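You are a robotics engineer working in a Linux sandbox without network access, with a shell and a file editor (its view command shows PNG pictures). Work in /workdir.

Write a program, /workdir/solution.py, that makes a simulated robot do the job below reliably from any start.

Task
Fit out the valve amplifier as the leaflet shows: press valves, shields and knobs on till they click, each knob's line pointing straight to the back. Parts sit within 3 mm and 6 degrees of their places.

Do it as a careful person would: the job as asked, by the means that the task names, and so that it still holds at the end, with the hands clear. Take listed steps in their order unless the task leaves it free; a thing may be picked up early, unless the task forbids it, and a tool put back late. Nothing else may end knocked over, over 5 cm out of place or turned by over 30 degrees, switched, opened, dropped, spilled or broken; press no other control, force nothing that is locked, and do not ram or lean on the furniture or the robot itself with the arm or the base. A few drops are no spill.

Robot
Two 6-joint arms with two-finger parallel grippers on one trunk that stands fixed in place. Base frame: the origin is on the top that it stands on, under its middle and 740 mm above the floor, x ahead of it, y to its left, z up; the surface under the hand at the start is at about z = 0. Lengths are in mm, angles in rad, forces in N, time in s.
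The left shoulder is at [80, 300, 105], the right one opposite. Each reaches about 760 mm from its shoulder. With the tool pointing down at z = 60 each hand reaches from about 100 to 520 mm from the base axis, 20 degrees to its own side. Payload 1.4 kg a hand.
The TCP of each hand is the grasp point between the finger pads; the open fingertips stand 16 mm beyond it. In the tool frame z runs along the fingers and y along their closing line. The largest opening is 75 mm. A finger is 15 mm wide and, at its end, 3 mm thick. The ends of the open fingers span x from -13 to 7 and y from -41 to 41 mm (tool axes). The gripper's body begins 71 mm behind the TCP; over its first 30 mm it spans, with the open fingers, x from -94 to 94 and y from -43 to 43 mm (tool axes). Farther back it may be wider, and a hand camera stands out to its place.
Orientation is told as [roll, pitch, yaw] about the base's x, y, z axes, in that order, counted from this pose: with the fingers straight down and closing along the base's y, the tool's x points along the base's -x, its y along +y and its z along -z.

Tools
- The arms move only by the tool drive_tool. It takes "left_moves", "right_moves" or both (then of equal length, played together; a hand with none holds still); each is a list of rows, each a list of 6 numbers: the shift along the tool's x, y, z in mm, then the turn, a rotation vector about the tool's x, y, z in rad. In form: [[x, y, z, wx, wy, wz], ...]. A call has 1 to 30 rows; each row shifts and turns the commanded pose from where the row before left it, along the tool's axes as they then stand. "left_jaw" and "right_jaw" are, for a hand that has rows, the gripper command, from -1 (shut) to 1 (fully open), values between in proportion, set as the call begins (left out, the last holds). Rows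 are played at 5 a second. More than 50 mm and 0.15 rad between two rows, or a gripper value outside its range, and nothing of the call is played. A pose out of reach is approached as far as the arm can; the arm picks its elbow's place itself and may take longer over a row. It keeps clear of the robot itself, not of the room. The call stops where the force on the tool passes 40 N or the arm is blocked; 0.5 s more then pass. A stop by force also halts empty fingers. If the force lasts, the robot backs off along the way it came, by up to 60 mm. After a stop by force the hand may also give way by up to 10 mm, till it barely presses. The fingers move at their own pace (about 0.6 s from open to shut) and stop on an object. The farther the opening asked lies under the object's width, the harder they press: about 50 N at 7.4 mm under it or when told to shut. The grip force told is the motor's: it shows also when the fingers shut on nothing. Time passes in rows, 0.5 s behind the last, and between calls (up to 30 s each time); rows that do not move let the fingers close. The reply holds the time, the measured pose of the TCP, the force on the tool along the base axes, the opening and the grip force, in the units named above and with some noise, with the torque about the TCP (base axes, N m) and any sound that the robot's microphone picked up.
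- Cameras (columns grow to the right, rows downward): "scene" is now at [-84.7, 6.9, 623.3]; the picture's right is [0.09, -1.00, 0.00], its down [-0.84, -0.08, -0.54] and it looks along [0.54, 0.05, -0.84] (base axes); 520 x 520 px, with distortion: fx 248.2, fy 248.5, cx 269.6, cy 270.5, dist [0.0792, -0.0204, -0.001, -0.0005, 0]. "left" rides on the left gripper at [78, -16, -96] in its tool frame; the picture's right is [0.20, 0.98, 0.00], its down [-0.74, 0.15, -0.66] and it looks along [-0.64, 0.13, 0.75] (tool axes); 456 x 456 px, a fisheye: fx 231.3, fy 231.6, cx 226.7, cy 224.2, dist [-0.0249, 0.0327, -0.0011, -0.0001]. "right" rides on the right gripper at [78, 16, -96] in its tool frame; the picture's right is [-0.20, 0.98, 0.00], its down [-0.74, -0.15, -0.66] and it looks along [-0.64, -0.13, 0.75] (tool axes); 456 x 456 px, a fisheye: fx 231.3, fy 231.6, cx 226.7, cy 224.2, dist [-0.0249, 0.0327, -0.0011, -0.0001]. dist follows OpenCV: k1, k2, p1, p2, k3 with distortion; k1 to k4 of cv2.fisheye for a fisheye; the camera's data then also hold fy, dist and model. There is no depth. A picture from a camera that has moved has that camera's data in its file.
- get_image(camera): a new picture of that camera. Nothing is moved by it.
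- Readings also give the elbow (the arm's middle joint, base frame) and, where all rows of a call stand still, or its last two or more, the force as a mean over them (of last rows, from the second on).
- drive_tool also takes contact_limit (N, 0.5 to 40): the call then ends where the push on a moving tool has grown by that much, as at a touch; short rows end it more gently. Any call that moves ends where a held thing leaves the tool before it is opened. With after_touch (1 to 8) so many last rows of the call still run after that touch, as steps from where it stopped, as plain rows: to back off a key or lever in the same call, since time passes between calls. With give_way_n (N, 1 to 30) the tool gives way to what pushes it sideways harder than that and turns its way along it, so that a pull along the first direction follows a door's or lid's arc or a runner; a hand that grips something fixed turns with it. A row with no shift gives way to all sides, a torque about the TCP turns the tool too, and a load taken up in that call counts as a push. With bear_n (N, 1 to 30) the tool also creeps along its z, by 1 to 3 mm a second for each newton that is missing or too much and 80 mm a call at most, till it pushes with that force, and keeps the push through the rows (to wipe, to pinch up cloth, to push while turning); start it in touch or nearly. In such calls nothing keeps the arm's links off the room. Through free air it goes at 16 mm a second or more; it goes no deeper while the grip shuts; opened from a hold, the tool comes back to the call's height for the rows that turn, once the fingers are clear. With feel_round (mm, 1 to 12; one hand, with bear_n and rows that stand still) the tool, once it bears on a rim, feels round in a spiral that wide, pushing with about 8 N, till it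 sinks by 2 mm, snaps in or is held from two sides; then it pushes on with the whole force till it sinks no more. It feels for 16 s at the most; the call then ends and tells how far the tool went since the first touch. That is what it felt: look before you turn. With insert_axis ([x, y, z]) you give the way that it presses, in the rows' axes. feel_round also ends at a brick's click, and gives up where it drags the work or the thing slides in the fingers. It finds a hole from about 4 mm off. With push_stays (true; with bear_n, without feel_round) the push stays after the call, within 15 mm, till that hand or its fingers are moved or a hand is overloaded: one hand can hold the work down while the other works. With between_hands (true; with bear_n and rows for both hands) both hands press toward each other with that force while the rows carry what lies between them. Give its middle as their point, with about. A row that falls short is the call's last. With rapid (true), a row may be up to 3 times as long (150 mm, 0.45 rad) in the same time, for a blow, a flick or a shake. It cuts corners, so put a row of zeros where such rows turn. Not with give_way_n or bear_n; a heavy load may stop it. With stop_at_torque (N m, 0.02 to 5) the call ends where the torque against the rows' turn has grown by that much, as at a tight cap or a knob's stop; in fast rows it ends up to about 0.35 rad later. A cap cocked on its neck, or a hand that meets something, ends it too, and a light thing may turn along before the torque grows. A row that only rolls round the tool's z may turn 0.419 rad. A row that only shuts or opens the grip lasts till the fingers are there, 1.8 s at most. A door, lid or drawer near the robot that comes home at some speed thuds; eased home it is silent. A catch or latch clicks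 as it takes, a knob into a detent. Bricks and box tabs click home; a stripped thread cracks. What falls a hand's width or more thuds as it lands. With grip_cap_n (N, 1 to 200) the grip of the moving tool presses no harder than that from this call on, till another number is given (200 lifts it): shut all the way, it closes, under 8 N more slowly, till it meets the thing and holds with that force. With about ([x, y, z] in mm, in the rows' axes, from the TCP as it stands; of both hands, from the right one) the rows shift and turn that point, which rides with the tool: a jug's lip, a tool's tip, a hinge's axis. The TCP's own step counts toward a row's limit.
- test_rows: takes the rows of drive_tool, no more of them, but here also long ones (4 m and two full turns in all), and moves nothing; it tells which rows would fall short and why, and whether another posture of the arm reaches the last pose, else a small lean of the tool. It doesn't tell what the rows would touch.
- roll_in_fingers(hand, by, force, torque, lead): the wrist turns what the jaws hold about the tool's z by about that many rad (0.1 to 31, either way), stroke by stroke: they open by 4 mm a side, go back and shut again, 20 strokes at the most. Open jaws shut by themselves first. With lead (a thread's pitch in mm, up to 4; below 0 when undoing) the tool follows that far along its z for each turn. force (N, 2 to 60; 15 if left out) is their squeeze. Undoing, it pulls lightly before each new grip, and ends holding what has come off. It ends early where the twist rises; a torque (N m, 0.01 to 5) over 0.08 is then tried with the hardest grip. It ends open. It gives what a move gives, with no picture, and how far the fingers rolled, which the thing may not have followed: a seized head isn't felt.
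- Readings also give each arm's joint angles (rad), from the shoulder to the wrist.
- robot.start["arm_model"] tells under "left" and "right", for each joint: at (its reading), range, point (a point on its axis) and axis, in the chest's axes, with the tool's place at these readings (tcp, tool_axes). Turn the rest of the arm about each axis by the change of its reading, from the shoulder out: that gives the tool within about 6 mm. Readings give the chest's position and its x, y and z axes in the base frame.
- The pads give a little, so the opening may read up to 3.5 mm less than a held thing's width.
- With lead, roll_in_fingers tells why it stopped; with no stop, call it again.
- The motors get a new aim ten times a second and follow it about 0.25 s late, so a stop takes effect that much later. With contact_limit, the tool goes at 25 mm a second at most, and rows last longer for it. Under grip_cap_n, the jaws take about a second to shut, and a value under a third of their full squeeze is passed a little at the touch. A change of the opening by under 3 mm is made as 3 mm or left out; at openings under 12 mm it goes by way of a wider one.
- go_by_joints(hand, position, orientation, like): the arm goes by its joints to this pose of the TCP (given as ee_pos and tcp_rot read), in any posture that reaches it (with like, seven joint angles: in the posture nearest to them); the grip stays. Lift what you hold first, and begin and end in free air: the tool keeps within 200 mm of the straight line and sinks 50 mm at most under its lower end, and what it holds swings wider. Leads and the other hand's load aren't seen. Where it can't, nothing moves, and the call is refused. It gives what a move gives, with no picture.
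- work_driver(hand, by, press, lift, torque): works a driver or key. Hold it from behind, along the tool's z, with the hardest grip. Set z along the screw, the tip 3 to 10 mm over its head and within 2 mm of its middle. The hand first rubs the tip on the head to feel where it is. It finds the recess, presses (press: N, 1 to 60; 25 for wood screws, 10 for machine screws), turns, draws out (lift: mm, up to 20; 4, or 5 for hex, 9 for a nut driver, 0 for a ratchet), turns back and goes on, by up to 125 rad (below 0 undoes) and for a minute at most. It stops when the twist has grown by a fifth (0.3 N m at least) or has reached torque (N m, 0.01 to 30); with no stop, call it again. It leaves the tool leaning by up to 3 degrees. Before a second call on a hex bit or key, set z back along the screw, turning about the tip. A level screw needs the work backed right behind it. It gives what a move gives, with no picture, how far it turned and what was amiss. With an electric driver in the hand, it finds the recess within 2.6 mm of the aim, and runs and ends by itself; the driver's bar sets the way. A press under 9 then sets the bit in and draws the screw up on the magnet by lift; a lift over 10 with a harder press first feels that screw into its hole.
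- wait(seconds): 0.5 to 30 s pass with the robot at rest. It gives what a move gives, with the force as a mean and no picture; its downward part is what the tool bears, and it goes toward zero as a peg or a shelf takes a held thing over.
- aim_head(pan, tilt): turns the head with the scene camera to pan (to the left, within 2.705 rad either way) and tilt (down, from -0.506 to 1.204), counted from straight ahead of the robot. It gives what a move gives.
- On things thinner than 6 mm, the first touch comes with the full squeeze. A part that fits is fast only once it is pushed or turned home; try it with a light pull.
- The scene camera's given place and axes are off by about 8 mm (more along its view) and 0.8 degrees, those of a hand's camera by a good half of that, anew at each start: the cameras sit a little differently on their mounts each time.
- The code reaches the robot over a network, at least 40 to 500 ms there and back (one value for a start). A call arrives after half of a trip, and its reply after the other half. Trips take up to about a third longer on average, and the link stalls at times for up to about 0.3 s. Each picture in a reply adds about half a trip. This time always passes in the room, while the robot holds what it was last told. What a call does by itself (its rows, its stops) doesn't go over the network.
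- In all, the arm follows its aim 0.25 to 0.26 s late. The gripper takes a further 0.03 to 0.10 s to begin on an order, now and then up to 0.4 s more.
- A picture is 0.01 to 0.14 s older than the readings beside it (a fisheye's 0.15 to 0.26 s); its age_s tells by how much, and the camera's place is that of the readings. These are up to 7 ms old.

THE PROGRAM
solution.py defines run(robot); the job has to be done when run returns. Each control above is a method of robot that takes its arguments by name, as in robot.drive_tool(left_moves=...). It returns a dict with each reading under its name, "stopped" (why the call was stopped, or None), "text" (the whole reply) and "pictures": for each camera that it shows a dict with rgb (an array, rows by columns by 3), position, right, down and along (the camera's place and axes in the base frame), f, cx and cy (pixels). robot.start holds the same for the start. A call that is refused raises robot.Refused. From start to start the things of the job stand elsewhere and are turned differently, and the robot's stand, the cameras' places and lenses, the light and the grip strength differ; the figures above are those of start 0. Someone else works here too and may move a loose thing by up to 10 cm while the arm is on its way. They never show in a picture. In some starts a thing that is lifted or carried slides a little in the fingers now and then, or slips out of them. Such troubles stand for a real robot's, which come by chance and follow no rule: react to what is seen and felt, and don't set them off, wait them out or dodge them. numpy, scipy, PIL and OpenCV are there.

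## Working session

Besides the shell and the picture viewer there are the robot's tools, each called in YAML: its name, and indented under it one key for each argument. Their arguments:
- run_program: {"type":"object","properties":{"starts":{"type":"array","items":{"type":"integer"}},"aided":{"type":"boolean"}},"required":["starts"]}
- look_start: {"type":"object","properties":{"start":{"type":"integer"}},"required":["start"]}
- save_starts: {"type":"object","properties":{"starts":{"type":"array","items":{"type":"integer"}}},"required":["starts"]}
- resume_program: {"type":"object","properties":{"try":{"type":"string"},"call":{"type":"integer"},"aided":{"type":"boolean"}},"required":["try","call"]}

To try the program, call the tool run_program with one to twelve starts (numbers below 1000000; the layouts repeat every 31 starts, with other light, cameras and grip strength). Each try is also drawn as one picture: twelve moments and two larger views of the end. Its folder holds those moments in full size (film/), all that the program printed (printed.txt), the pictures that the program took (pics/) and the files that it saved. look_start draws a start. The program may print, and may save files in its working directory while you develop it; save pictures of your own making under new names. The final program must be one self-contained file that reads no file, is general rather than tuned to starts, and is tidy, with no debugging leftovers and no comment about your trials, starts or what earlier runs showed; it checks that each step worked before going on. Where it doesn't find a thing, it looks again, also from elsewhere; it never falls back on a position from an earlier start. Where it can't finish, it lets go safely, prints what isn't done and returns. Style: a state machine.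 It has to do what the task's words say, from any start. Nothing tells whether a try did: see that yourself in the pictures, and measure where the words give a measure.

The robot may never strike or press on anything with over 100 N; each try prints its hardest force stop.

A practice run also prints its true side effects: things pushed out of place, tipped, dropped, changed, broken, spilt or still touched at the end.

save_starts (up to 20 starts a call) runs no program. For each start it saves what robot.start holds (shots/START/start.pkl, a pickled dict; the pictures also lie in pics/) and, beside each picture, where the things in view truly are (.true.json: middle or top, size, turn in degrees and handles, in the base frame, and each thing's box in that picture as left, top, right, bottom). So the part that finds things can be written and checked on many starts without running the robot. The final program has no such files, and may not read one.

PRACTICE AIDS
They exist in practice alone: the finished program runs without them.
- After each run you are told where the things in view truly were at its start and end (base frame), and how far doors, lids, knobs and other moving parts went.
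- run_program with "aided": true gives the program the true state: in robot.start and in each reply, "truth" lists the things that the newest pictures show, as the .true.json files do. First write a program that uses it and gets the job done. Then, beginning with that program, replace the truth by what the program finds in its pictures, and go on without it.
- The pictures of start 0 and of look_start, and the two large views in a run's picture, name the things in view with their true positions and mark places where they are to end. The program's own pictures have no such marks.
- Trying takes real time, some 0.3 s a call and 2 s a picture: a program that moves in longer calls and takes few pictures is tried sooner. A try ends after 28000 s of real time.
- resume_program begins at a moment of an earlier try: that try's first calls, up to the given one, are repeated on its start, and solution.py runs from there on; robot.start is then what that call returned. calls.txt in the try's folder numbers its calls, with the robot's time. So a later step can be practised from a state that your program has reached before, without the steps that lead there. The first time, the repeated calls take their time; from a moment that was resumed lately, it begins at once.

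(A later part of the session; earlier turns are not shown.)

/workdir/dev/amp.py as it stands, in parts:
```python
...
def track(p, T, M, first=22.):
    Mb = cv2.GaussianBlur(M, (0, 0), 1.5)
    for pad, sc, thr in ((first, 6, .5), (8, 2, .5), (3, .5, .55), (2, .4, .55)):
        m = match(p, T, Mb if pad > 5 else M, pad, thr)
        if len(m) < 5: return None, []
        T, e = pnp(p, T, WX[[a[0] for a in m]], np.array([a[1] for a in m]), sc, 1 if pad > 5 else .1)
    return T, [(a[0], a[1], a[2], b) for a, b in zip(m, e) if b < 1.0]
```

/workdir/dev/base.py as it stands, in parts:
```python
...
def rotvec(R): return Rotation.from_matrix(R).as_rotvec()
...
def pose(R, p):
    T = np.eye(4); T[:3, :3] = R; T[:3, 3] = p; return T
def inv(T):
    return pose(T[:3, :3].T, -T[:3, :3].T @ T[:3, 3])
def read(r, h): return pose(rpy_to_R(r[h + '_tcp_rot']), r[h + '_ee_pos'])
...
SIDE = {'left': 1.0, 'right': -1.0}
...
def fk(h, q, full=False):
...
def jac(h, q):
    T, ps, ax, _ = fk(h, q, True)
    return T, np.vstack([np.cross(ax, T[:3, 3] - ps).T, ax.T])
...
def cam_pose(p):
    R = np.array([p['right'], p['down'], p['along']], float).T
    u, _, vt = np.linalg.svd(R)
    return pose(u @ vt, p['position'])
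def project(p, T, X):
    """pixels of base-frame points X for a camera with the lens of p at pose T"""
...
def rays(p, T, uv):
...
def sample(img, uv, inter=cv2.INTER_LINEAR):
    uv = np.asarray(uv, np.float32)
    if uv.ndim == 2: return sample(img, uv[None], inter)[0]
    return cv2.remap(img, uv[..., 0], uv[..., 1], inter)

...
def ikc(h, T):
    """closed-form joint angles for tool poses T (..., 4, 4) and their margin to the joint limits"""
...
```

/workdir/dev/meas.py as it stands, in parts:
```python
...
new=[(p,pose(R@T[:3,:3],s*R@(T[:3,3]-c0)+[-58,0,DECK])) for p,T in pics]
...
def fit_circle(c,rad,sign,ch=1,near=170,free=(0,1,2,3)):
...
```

```bash
cd /workdir; cat > dev/cal2.py <<'E'
import pickle,sys,glob
sys.path.insert(0,'dev')
from amp import *
np.set_printoptions(precision=2,suppress=True,linewidth=200)
data=pickle.load(open('dev/cal.pkl','rb'))
def mount(h):
    s=SIDE[h];a=np.array([-78,16*s,96.]);a=np.array([-.6433,.1332*s,.7539]);r=np.array([.203*s,.9792,0]);return pose(np.array([r,np.cross(a,r),a]).T,[78.25,-16.2*s,-96.1])
def grav(h,q):
    T,ps,ax,_=fk(h,q,True)
    pts=[(1,(ps[1]+ps[2])/2,.8),(1,ps[2],.6),(2,(ps[2]+ps[3])/2,.5),(2,ps[3],.4),(3,ps[4],.45),(4,ps[5],.35),(5,(T@[-40,0,-90,1])[:3],.6)]
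    return np.array([sum(ax[i]@np.cross(p-ps[i],[0,0,-m*9.81e-3]) for l,p,m in pts if l>=i) for i in range(6)])
def fit(D,use,verbose=True):
    h=D[0]['h'];Q=[ikc(h,d['C']@inv(mount(h)))[0] for d in D];G=[grav(h,q) for q in Q]
    J=[jac(h,q) for q in Q]
    A=[];b=[];names=[]
    for d,q,g,(T,Jq) in zip(D,Q,G,J):
        C=d['C'];r=C[:3,3]-T[:3,3];Jc=Jq.copy();Jc[:3]+=np.cross(Jq[3:].T,r).T
        sk=lambda v:np.cross(np.eye(3),v)
        cols={'off':Jc*.01745,'mount':np.block([[C[:3,:3]@mount(h)[:3,:3].T,np.zeros((3,3))],[np.zeros((3,3)),.01745*C[:3,:3]@mount(h)[:3,:3].T]]),
          'flex':Jc*g*.01745,'back':Jc*d['dirn']*.01745,'gsign':Jc*np.tanh(g/.1)*.01745,'scale':Jc*(q-np.mean(Q,0))*.01745,
          'shift':np.eye(6)[:,:3],'tilt':np.vstack([sk(C[:3,3]-[60,300*SIDE[h],0]).T@np.eye(3)*-1*-1,np.eye(3)])[:,:2]*.01745,'z':np.eye(6)[:,2:3],
          'sin':np.hstack([Jc*np.sin(2*q),Jc*np.cos(2*q)])*.01745,'lag':Jc*(d['cmd']-q)*.01745/.02}
        A.append(np.hstack([cols[u] for u in use]));b.append(np.r_[d['T'][:3,3]-C[:3,3],rotvec(d['T'][:3,:3]@C[:3,:3].T)])
    W=np.array([1,1,1,200,200,200.])
    A=np.array(A)*W[None,:,None];b=np.array(b)*W;n=A.shape[2];w=np.ones(len(D))
    for it in range(4):
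        x=np.linalg.lstsq(np.vstack([(A*w[:,None,None]).reshape(-1,n),np.eye(n)*.1]),np.r_[(b*w[:,None]).ravel(),np.zeros(n)],rcond=None)[0]
        e=b-A@x;en=np.linalg.norm(e,axis=1);w=1/np.sqrt(1+(en/(2*np.median(en)))**4)
    s='';i=0
    for u in use: k=cols[u].shape[1];s+=f' {u}{x[i:i+k]}';i+=k
    print(D[0]['run'],h,'res',1.48*np.median(np.abs(e),0),s if verbose else '')
    return e
if __name__=='__main__':
  for use,v in ((['off','mount','z'],0),(['off','mount','z','flex'],0),(['off','mount','z','flex','back'],0),(['off','mount','z','flex','back','gsign'],0),(['off','mount','z','flex','back','scale'],0),(['off','mount','shift','tilt','flex','back'],0),(['off','mount','shift','tilt','flex','back','gsign','scale'],1)):
    print(use)
    for run in ('008_start3','008_start8','008_start15'):
        for h in SIDE: fit([d for d in data if d['run']==run and d['h']==h and d['n']>=12],use,v)
E
python3 dev/cal2.py
```

```text
['off', 'mount', 'z']
008_start3 left res [1.06 0.71 1.18 0.76 0.61 1.2 ] 
008_start3 right res [2.49 1.88 2.77 2.64 2.17 2.11] 
008_start8 left res [2.09 2.66 3.51 1.98 2.23 1.71] 
008_start8 right res [1.35 1.1  0.53 0.91 1.08 0.91] 
008_start15 left res [0.91 0.8  1.78 0.9  0.68 1.03] 
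008_start15 right res [2.61 1.87 2.34 2.86 2.84 2.38] 
['off', 'mount', 'z', 'flex']
008_start3 left res [0.94 0.64 1.06 0.82 0.54 1.1 ] 
008_start3 right res [1.76 2.18 1.27 3.29 2.41 2.16] 
008_start8 left res [1.77 2.67 1.41 2.27 1.97 1.45] 
008_start8 right res [1.16 1.11 0.5  1.07 0.95 0.8 ] 
008_start15 left res [0.79 0.6  1.5  0.94 0.67 1.06] 
008_start15 right res [2.16 2.22 2.08 3.5  2.56 2.51] 
['off', 'mount', 'z', 'flex', 'back']
008_start3 left res [0.6  0.4  1.1  0.66 0.65 1.07] 
008_start3 right res [1.84 2.17 1.4  3.14 2.34 2.19] 
008_start8 left res [1.62 2.82 1.15 2.22 2.03 1.31] 
008_start8 right res [0.94 1.01 0.55 1.08 0.95 0.79] 
008_start15 left res [0.68 0.48 1.43 0.85 0.59 0.83] 
008_start15 right res [2.03 2.45 2.11 3.63 2.45 2.62] 
['off', 'mount', 'z', 'flex', 'back', 'gsign']
008_start3 left res [0.61 0.41 1.12 0.72 0.51 1.07] 
008_start3 right res [1.81 2.24 1.32 3.08 2.36 2.22] 
008_start8 left res [1.63 2.82 1.21 2.36 1.86 1.46] 
008_start8 right res [0.91 1.   0.54 1.   0.99 0.81] 
008_start15 left res [0.68 0.46 1.44 0.86 0.57 0.87] 
008_start15 right res [2.11 2.08 1.92 3.56 2.08 2.32] 
['off', 'mount', 'z', 'flex', 'back', 'scale']
008_start3 left res [0.58 0.4  1.02 0.7  0.54 1.  ] 
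008_start3 right res [1.99 2.03 1.26 2.71 2.44 2.  ] 
008_start8 left res [1.56 2.03 1.13 1.92 2.22 1.69] 
008_start8 right res [0.98 1.04 0.55 0.82 0.8  0.7 ] 
008_start15 left res [0.58 0.47 1.37 0.92 0.57 1.  ] 
008_start15 right res [2.15 2.   1.82 3.26 2.05 2.35] 
['off', 'mount', 'shift', 'tilt', 'flex', 'back']
008_start3 left res [0.33 0.37 0.42 0.28 0.26 0.16] 
008_start3 right res [0.36 0.24 0.24 0.24 0.31 0.21] 
008_start8 left res [0.38 0.36 0.48 0.39 0.38 0.3 ] 
008_start8 right res [0.4  0.17 0.29 0.21 0.31 0.19] 
008_start15 left res [0.3  0.22 0.38 0.24 0.22 0.17] 
008_start15 right res [0.32 0.36 0.38 0.37 0.35 0.24] 
['off', 'mount', 'shift', 'tilt', 'flex', 'back', 'gsign', 'scale']
008_start3 left res [0.31 0.26 0.41 0.25 0.26 0.18]  off[ 0.15  0.04  0.06 -0.32  0.54  1.22] mount[ 0.55 -0.98 -4.24 -0.28  0.11  0.73] shift[ 5.45 -1.11 -6.29] tilt[ 0.1  -1.27] flex[0.   0.06 0.04 0.18 0.03 0.04] back[-0.18 -0.06 -0.03 -0.03 -0.09 -0.08] gsign[0.   0.04 0.06 0.12 0.12 0.35] scale[ 0.09 -0.13 -0.06 -0.15 -0.07  0.03]
008_start3 right res [0.31 0.26 0.22 0.22 0.3  0.16]  off[-0.12  0.76 -0.7  -2.6  -0.41  0.99] mount[-0.64  0.4   1.68 -0.27 -0.01 -0.06] shift[-8.37 -0.89 -4.3 ] tilt[-0.03 -1.25] flex[ 0.   -0.12  0.2   0.04  0.33  0.03] back[-0.19 -0.01 -0.02 -0.04 -0.08 -0.06] gsign[-0.    0.76 -0.7   0.05  0.15  0.55] scale[ 0.06  1.18 -0.12 -0.27  0.07 -0.05]
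008_start8 left res [0.27 0.28 0.48 0.35 0.3  0.19]  off[ 0.09 -0.27  0.58 -4.1  -0.18  2.44] mount[-0.84 -0.6   1.3  -0.22  0.31 -0.92] shift[-11.6    4.68  -3.93] tilt[-0.08 -1.33] flex[ 0.    0.25 -0.14  0.31  0.22 -0.1 ] back[-0.17 -0.   -0.03 -0.04 -0.08 -0.07] gsign[-0.   -0.26  0.58 -0.06  0.13 -0.79] scale[-0.16 -1.83 -0.02  0.01 -0.03 -0.14]
008_start8 right res [0.39 0.15 0.29 0.23 0.27 0.16]  off[ 0.3   0.28  0.12 -1.07  1.41 -1.04] mount[ 3.27  0.63 -0.31 -0.51 -0.02 -1.46] shift[-0.75  3.69 -4.31] tilt[-0.04 -0.68] flex[-0.   -0.05 -0.04  0.29  0.7   0.04] back[-0.18 -0.06 -0.02 -0.02 -0.05 -0.09] gsign[-0.    0.28  0.12  0.14  0.09  0.36] scale[ 0.07  0.71  0.05 -0.03  0.1  -0.04]
008_start15 left res [0.29 0.19 0.39 0.28 0.22 0.14]  off[-0.05  0.51 -0.09  0.16 -0.02  2.58] mount[-1.55 -1.2  -5.67 -0.16 -0.16  0.43] shift[ 5.29  0.84 -6.63] tilt[ 0.01 -1.68] flex[0.   0.   0.05 0.15 0.93 0.02] back[-0.16 -0.04 -0.02 -0.02 -0.07 -0.05] gsign[ 0.    0.51 -0.09  0.23  0.15  0.07] scale[ 0.01  0.18  0.01 -0.13  0.31 -0.05]
008_start15 right res [0.38 0.31 0.36 0.29 0.22 0.23]  off[-0.07  0.54 -0.32 -3.58 -0.23 -1.49] mount[-0.06 -0.96  0.02 -0.28 -0.26  0.53] shift[-11.28  -0.73  -4.34] tilt[-0.21 -1.2 ] flex[ 0.   -0.07  0.09  0.11  0.41  0.01] back[-0.14 -0.01 -0.   -0.02 -0.05 -0.06] gsign[-0.    0.54 -0.32  0.14  0.1   0.29] scale[-0.07  0.74  0.06 -0.17  0.07 -0.05]
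```

```bash
cd /workdir; cat > /tmp/l.py <<'E'
import pickle,sys,glob
sys.path.insert(0,'dev')
from amp import *
import meas
from PIL import Image
np.set_printoptions(precision=2,suppress=True,linewidth=200)
F=pickle.load(open('dev/map.pkl','rb'))
for d,o in(('008_start3',[285,50,0]),('008_start8',[285,-50,0]),('008_start15',[285,0,0])):
    A=pose(np.eye(3),o);new=[];tr={}
    for e in pickle.load(open(f'runs/{d}/log.pkl','rb')):
        if 'pic' in e:
            for t in e['truth']: tr[tuple(t['centre'])]=t
        if 'pic' in e and e['cam']=='right':
            p=e['pic'];T,m=track(p,inv(A)@cam_pose(p),F,25.)
            if len(m)>=14: new.append((p,A@T))
    meas.new=new
    for c,t in tr.items():
        if t['name']=='control knob' and t['tilt']==0:
            try:
                x,n,e=meas.fit_circle([c[0],c[1],c[2]+9+6],10,-1,ch=2,near=330);print(c,x[:3]-c,x[3],n,e)
            except Exception as ex: print(c,'x')
E
python3 /tmp/l.py | tail -12; cat > /tmp/m.py <<'E'
import pickle,re,collections
L=[e for e in pickle.load(open('runs/008_start3/log.pkl','rb')) if 'probes' in e]
c=collections.Counter()
for e in L:
    for Ts,t in e['probes']: c[re.sub(r'[-\d.]+','#',re.sub(r'row [\d, ]+\(','(',t))[:110]]+=1
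for k,v in c.most_common(12): print(v,k)
E
python3 /tmp/m.py
```

```text
0.9868721118450784 -0.001809284837510056
(240.0, -218.0, 18.0) [1.93 0.13 4.08] 10.354359678376417 7 0.25
(308.0, -253.0, 18.0) [-0.47  4.9  15.71] 6.920343741087352 4 0.53
(255.0, -268.0, 18.0) x
(255.0, -314.0, 18.0) x
(255.0, -276.0, 18.0) x
(308.0, -334.0, 18.0) x
(212.0, -382.0, 18.0) x
(155.0, -389.0, 9.0) x
(255.0, -226.0, 18.0) [2.17 0.   4.33] 10.204021763065553 2 0.27
(255.0, -272.0, 18.0) x
(303.0, -289.0, 18.0) x
225 left hand would fall short: (row #: the arm would meet the robot's body; short by # mm and # rad; no clear pos
203 right hand would fall short: (row #: the arm would meet the robot's body; short by # mm and # rad; no clear po
38 right hand would fall short: (row #: joint # at its end (# is at the shoulder); short by # mm and # rad; no cl
24 left hand would fall short: (row #: joint # at its end (# is at the shoulder); short by # mm and # rad; no cle
```

```bash
cd /workdir; python3 - <<'E'
import sys,pickle
sys.path.insert(0,'dev')
from base import *
from PIL import Image,ImageDraw
L=[e for e in pickle.load(open('runs/007_start9/log.pkl','rb')) if 'pic' in e]
out=[]
for i in (2,6,3,7):
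    e=L[i];print(e['cam'],e['r'][e['cam']+'_width'])
    im=(255*(e['pic']['rgb']/255.)**.55).astype(np.uint8)[170:400,60:400]
    im=Image.fromarray(im).resize((340*3-120,230*3-81),Image.BICUBIC);d=ImageDraw.Draw(im);k=900/340
    for x in range(80,400,20): d.text(((x+.5-60)*k-8,0),str(x),fill=(255,255,0));d.line([((x+.5-60)*k,10),((x+.5-60)*k,16)],fill=(255,255,0))
    for y in range(180,400,20): d.text((0,(y+.5-170)*k-5),str(y),fill=(255,255,0))
    out.append(np.array(im))
Image.fromarray(np.vstack([np.hstack(out[:2]),np.hstack(out[2:])])).save('/tmp/a.png')
E
```

```text
left 74.9
left 25.9
right 74.9
right 25.9
```

View /tmp/a.png

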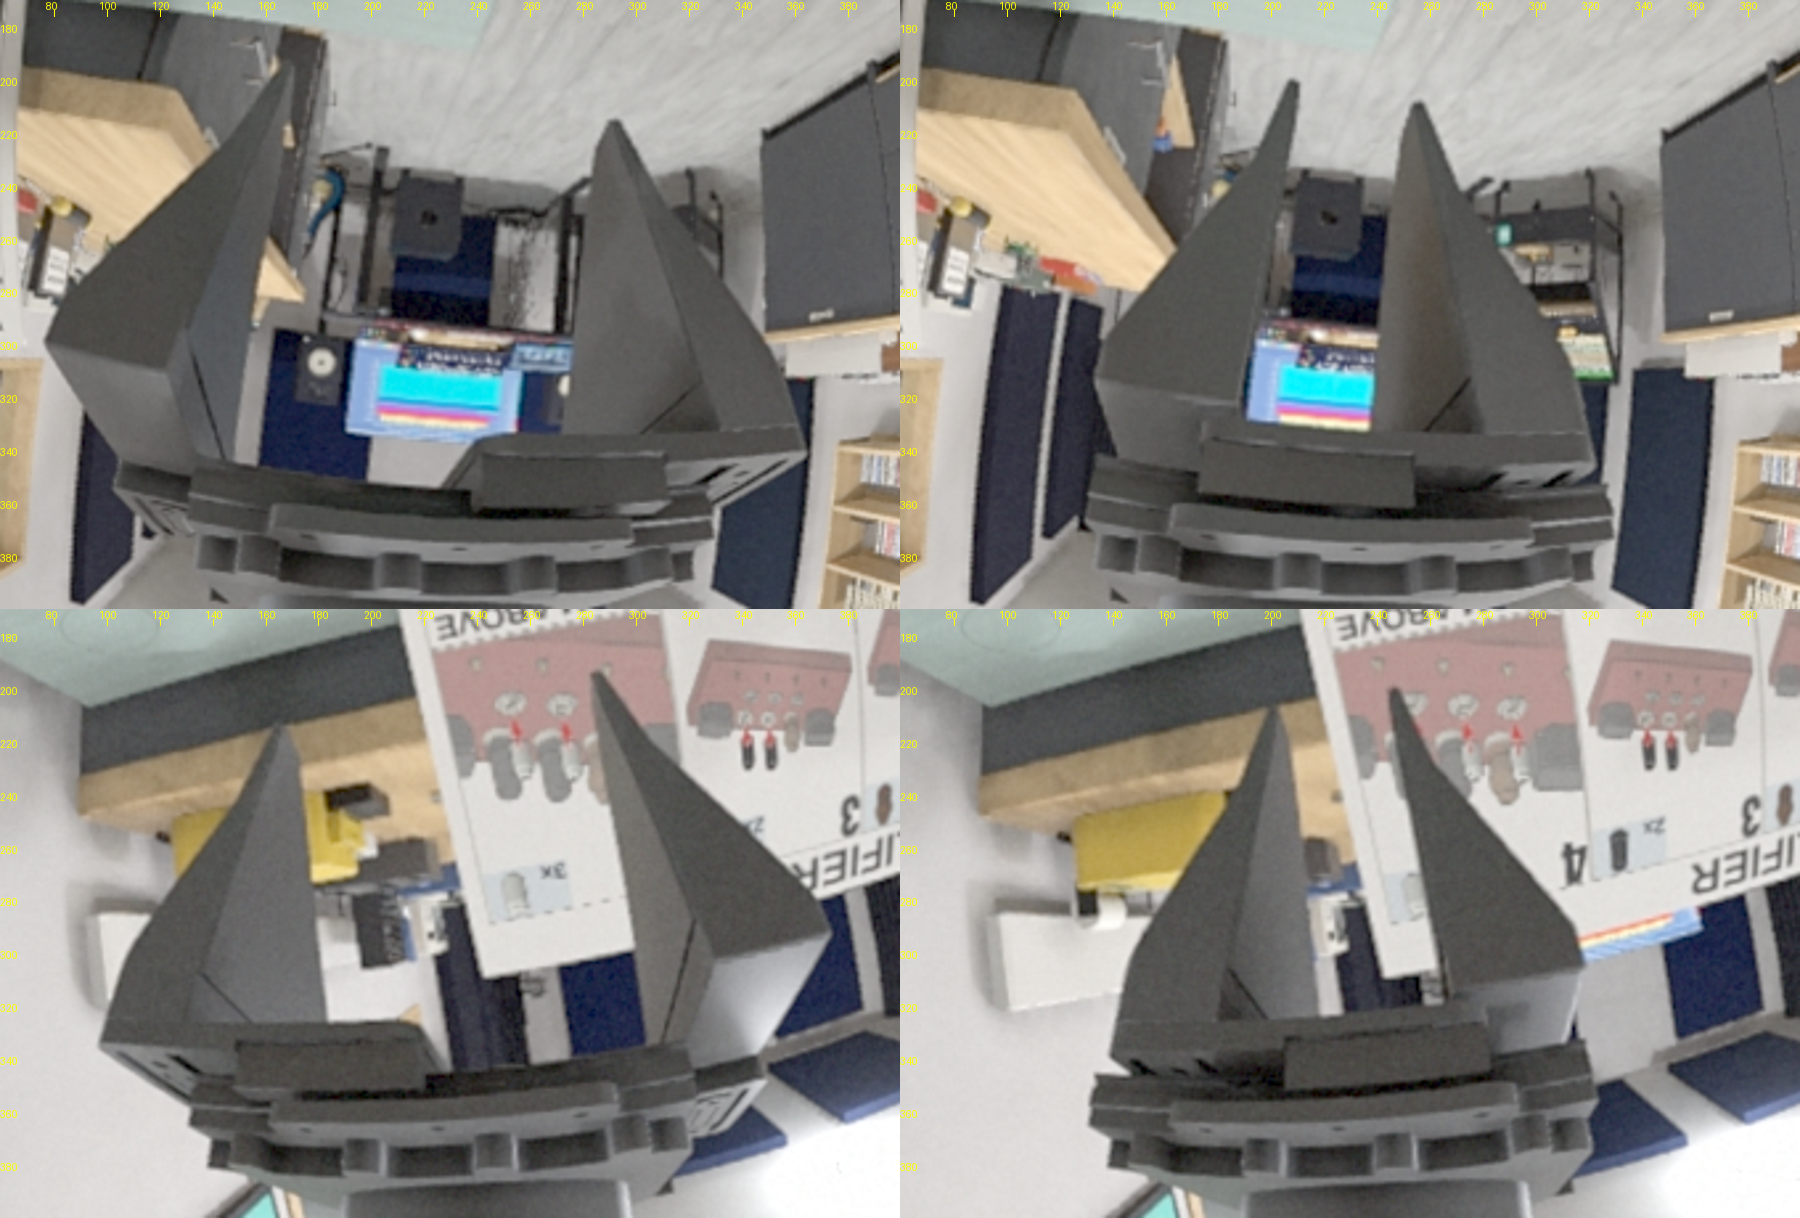

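```bash
cd /workdir; cat >> dev/base.py <<'E'

def mount(h):
    s = SIDE[h]; a = np.array([-.6433, .1332 * s, .7539]); r = np.array([.203 * s, .9792, 0])
    a /= np.linalg.norm(a); r -= a * (a @ r); r /= np.linalg.norm(r)
    return pose(np.array([r, np.cross(a, r), a]).T, [78.25, -16.2 * s, -96.1])
E
python3 - <<'E'
import sys,pickle
sys.path.insert(0,'dev')
from base import *
from PIL import Image,ImageDraw
np.set_printoptions(precision=1,suppress=True,linewidth=200)
L=[e for e in pickle.load(open('runs/007_start9/log.pkl','rb')) if 'pic' in e]
k=900/340
def px(x,y,i): return np.array([(x-900*(i%2))/k-.5+60,(y-609*(i//2))/k-.5+170])
def tri(h,a,b,sgn):
    p=L[2]['pic'];T=mount(h);o=0 if h=='left' else 2
    d1=rays(p,T,px(*a,o));d2=rays(p,T,px(*b,o+1));c1=T[:3,3]-[0,sgn*37.45,0];c2=T[:3,3]-[0,sgn*12.95,0]
    t=np.linalg.lstsq(np.c_[d1,-d2],c2-c1,rcond=None)[0];X=(c1+t[0]*d1+c2+t[1]*d2)/2;return X*[1,sgn,1]
for n,a,b,s in [('near tip',(290,62),(1295,80),-1),('near elbow out',(45,342),(1095,378),-1),('near elbow in',(168,371),(1232,392),-1),('near pad corner',(188,335),(1248,350),-1),('near out knee',(70,297),(1112,338),-1),
   ('far tip',(615,120),(1417,102),1),('far base out',(806,452),(1595,465),1),('far knee',(770,348),(1566,345),1),('far pad corner',(700,381),(1470,377),1),('far pad2',(642,431),(1420,429),1),('far tip2',(597,145),(1406,125),1)]:
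    print(n,tri('left',a,b,s))
for n,a,b,s in [('near tip',(597,673),(1394,688),1),('near elbow out',(831,932),(1584,965),1),('near elbow in',(712,958),(1450,980),1),('far tip',(281,724),(1275,706),-1),('far base out',(100,1044),(1110,1055),-1),('far knee',(135,946),(1137,945),-1),('far pad corner',(202,972),(1230,968),-1),('far tip2',(297,748),(1286,730),-1)]:
    print('R',n,tri('right',a,b,s))
out=[]
for i,h,s in ((2,'left',1),(3,'right',-1),(2,'left',-1),(3,'right',1)):
    p=L[i]['pic'];gx,gz=np.meshgrid(np.arange(-100,50,1/3),np.arange(-90,30,1/3))
    im=sample((255*(p['rgb']/255.)**.55).astype(np.uint8),project(p,mount(h),np.stack([gx,0*gx+s*37.45,gz],-1)),cv2.INTER_CUBIC)
    im[(np.abs(gx%20)<.2)|(np.abs(gz%20)<.2)|(np.abs(gx%20-20)<.1)|(np.abs(gz%20-20)<.1)]=(255,255,0);im[(np.abs(gx)<.2)|(np.abs(gz)<.2)]=(255,0,0);out.append(im)
Image.fromarray(np.hstack(out)).save('/tmp/a.png')
E
```

```text
near tip [-2.3 -2.4 18.4]
near elbow out [ -3.   22.3 -59.5]
near elbow in [ -4.4   2.5 -58.1]
near pad corner [ -3.4   0.8 -51.5]
near out knee [ -3.6  21.4 -51.3]
far tip [ 0.4  4.1 13.8]
far base out [ -2.6  28.  -68. ]
far knee [ -3.1  27.8 -45.2]
far pad corner [ -1.6   7.6 -52.9]
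far pad2 [-19.6   5.  -54.4]
far tip2 [-11.1   5.   18.8]
R near tip [-4.3 -1.6 20.9]
R near elbow out [ -3.3  22.3 -55.7]
R near elbow in [ -3.6   2.3 -54.8]
R far tip [-3.1  4.  20.1]
R far base out [ -5.6  27.  -63.2]
R far knee [ -7.3  27.4 -40.2]
R far pad corner [ -3.5   6.3 -48.5]
R far tip2 [-13.6   4.4  23.5]
```

View /tmp/a.png

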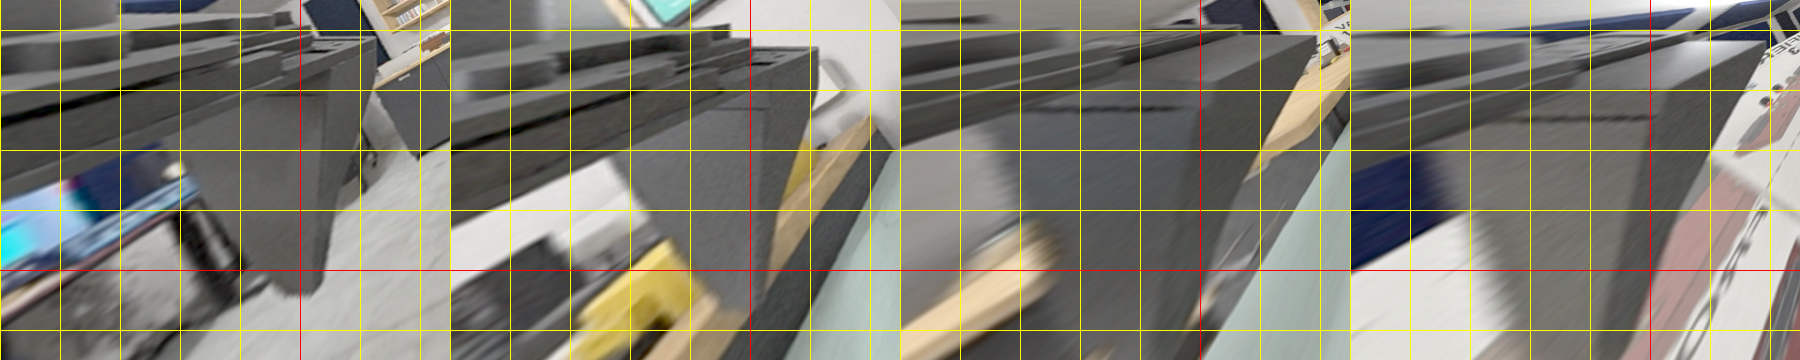

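```bash
cd /workdir; cat > /tmp/l.py <<'E'
import sys; sys.path.insert(0,'dev')
from cal2 import *
for run in ('008_start3','008_start8','008_start15'):
  for h in SIDE:
    D=[d for d in data if d['run']==run and d['h']==h]
    E=np.array([ikc(h,d['R'])[0]-d['cmd'] for d in D])*1000;S=np.array([d['dirn'] for d in D]);G=np.array([grav(h,d['q']) for d in D])
    s=''
    for j in range(6):
        A=np.c_[np.ones(len(D)),S[:,j],G[:,j]] if j else np.c_[np.ones(len(D)),S[:,j],0*G[:,j]]
        x=np.linalg.lstsq(A,E[:,j],rcond=None)[0];s+=f' |{x[0]:.0f} {x[1]:.1f} {x[2]:.1f} ±{np.std(E[:,j]-A@x):.1f}'
    print(run[4:],h,s)
print(G.mean(0),G.std(0))
E
python3 /tmp/l.py
```

```text
start3 left  |2 -7.1 0.0 ±4.2 |-5 -16.9 0.9 ±8.5 |-15 -19.0 3.0 ±6.8 |-1 -14.9 1.9 ±6.1 |-1 -10.7 6.0 ±4.2 |2 -11.5 -45.4 ±5.3
start3 right  |3 -5.0 0.0 ±4.0 |-0 -11.2 -0.1 ±8.2 |5 -15.9 -0.7 ±6.3 |1 -13.7 3.7 ±6.6 |2 -10.2 15.4 ±3.5 |5 -9.8 -87.8 ±4.1
start8 left  |-1 -6.8 0.0 ±4.1 |4 -10.6 -0.9 ±7.9 |-3 -16.6 1.2 ±6.2 |1 -15.2 -1.3 ±4.3 |-2 -9.8 15.1 ±3.9 |-1 -11.3 57.8 ±3.5
start8 right  |3 -4.6 0.0 ±4.8 |-7 -17.1 0.7 ±6.7 |36 -17.0 -5.2 ±7.4 |-4 -14.6 6.9 ±7.4 |1 -10.1 15.9 ±5.0 |2 -11.8 53.4 ±4.3
start15 left  |0 -5.4 0.0 ±4.4 |0 -13.9 0.0 ±7.0 |18 -17.6 -3.2 ±6.2 |1 -14.3 1.1 ±4.6 |-1 -10.3 17.0 ±3.6 |-1 -11.6 -71.7 ±4.1
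start15 right  |-2 -4.4 0.0 ±3.5 |10 -12.8 -1.7 ±7.5 |5 -16.9 -0.7 ±10.2 |1 -15.7 -0.1 ±7.2 |0 -10.4 10.7 ±3.0 |-2 -9.3 170.2 ±4.0
[ 0.    6.09  5.6   0.59 -0.02  0.  ] [0.   1.79 0.35 0.31 0.22 0.01]
```

```bash
cd /workdir; python3 - <<'E'
import sys,pickle
sys.path.insert(0,'dev')
from base import *
from PIL import Image,ImageDraw
L=[e for e in pickle.load(open('runs/006_start13/log.pkl','rb')) if 'pic' in e]
out=[]
def view(e,h,f,ur,vr):
    p=e['pic'];T=read(e['r'],h);gu,gv=np.meshgrid(np.arange(*ur,.5),np.arange(*vr,.5))
    X=f(gu,gv)@T[:3,:3].T+T[:3,3]
    print(((cam_pose(p)[:3,3]-T[:3,3])@T[:3,:3]).round())
    im=sample((255*(p['rgb']/255.)**.5).astype(np.uint8),project(p,cam_pose(p),X),cv2.INTER_CUBIC)
    m=(gu%50==0)|(gv%50==0);im[m]=im[m]*.5+np.array((127,127,0));im[(gu==0)|(gv==0)]=(255,0,0);out.append(im)
xz=lambda y:(lambda u,v:np.stack([u,0*u+y,v],-1));yz=lambda x:(lambda u,v:np.stack([0*u+x,u,v],-1))
view(L[11],'left',xz(-20),(-170,120),(-260,40));view(L[11],'right',xz(20),(-170,120),(-260,40));view(L[2],'left',xz(-30),(-170,120),(-260,40))
view(L[3],'left',yz(0),(-145,145),(-260,40));view(L[4],'left',yz(-60),(-145,145),(-260,40));view(L[8],'left',xz(-30),(-170,120),(-260,40))
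Image.fromarray(np.vstack([np.hstack(out[:3]),np.hstack(out[3:])])).save('/tmp/a.png')
E
```

```text
[-355. -426. -220.]
[-300.  416. -248.]
[  34. -302.  -92.]
[ 387.  -57. -469.]
[-303.  -34.  -89.]
[ 236. -184.  -99.]
```

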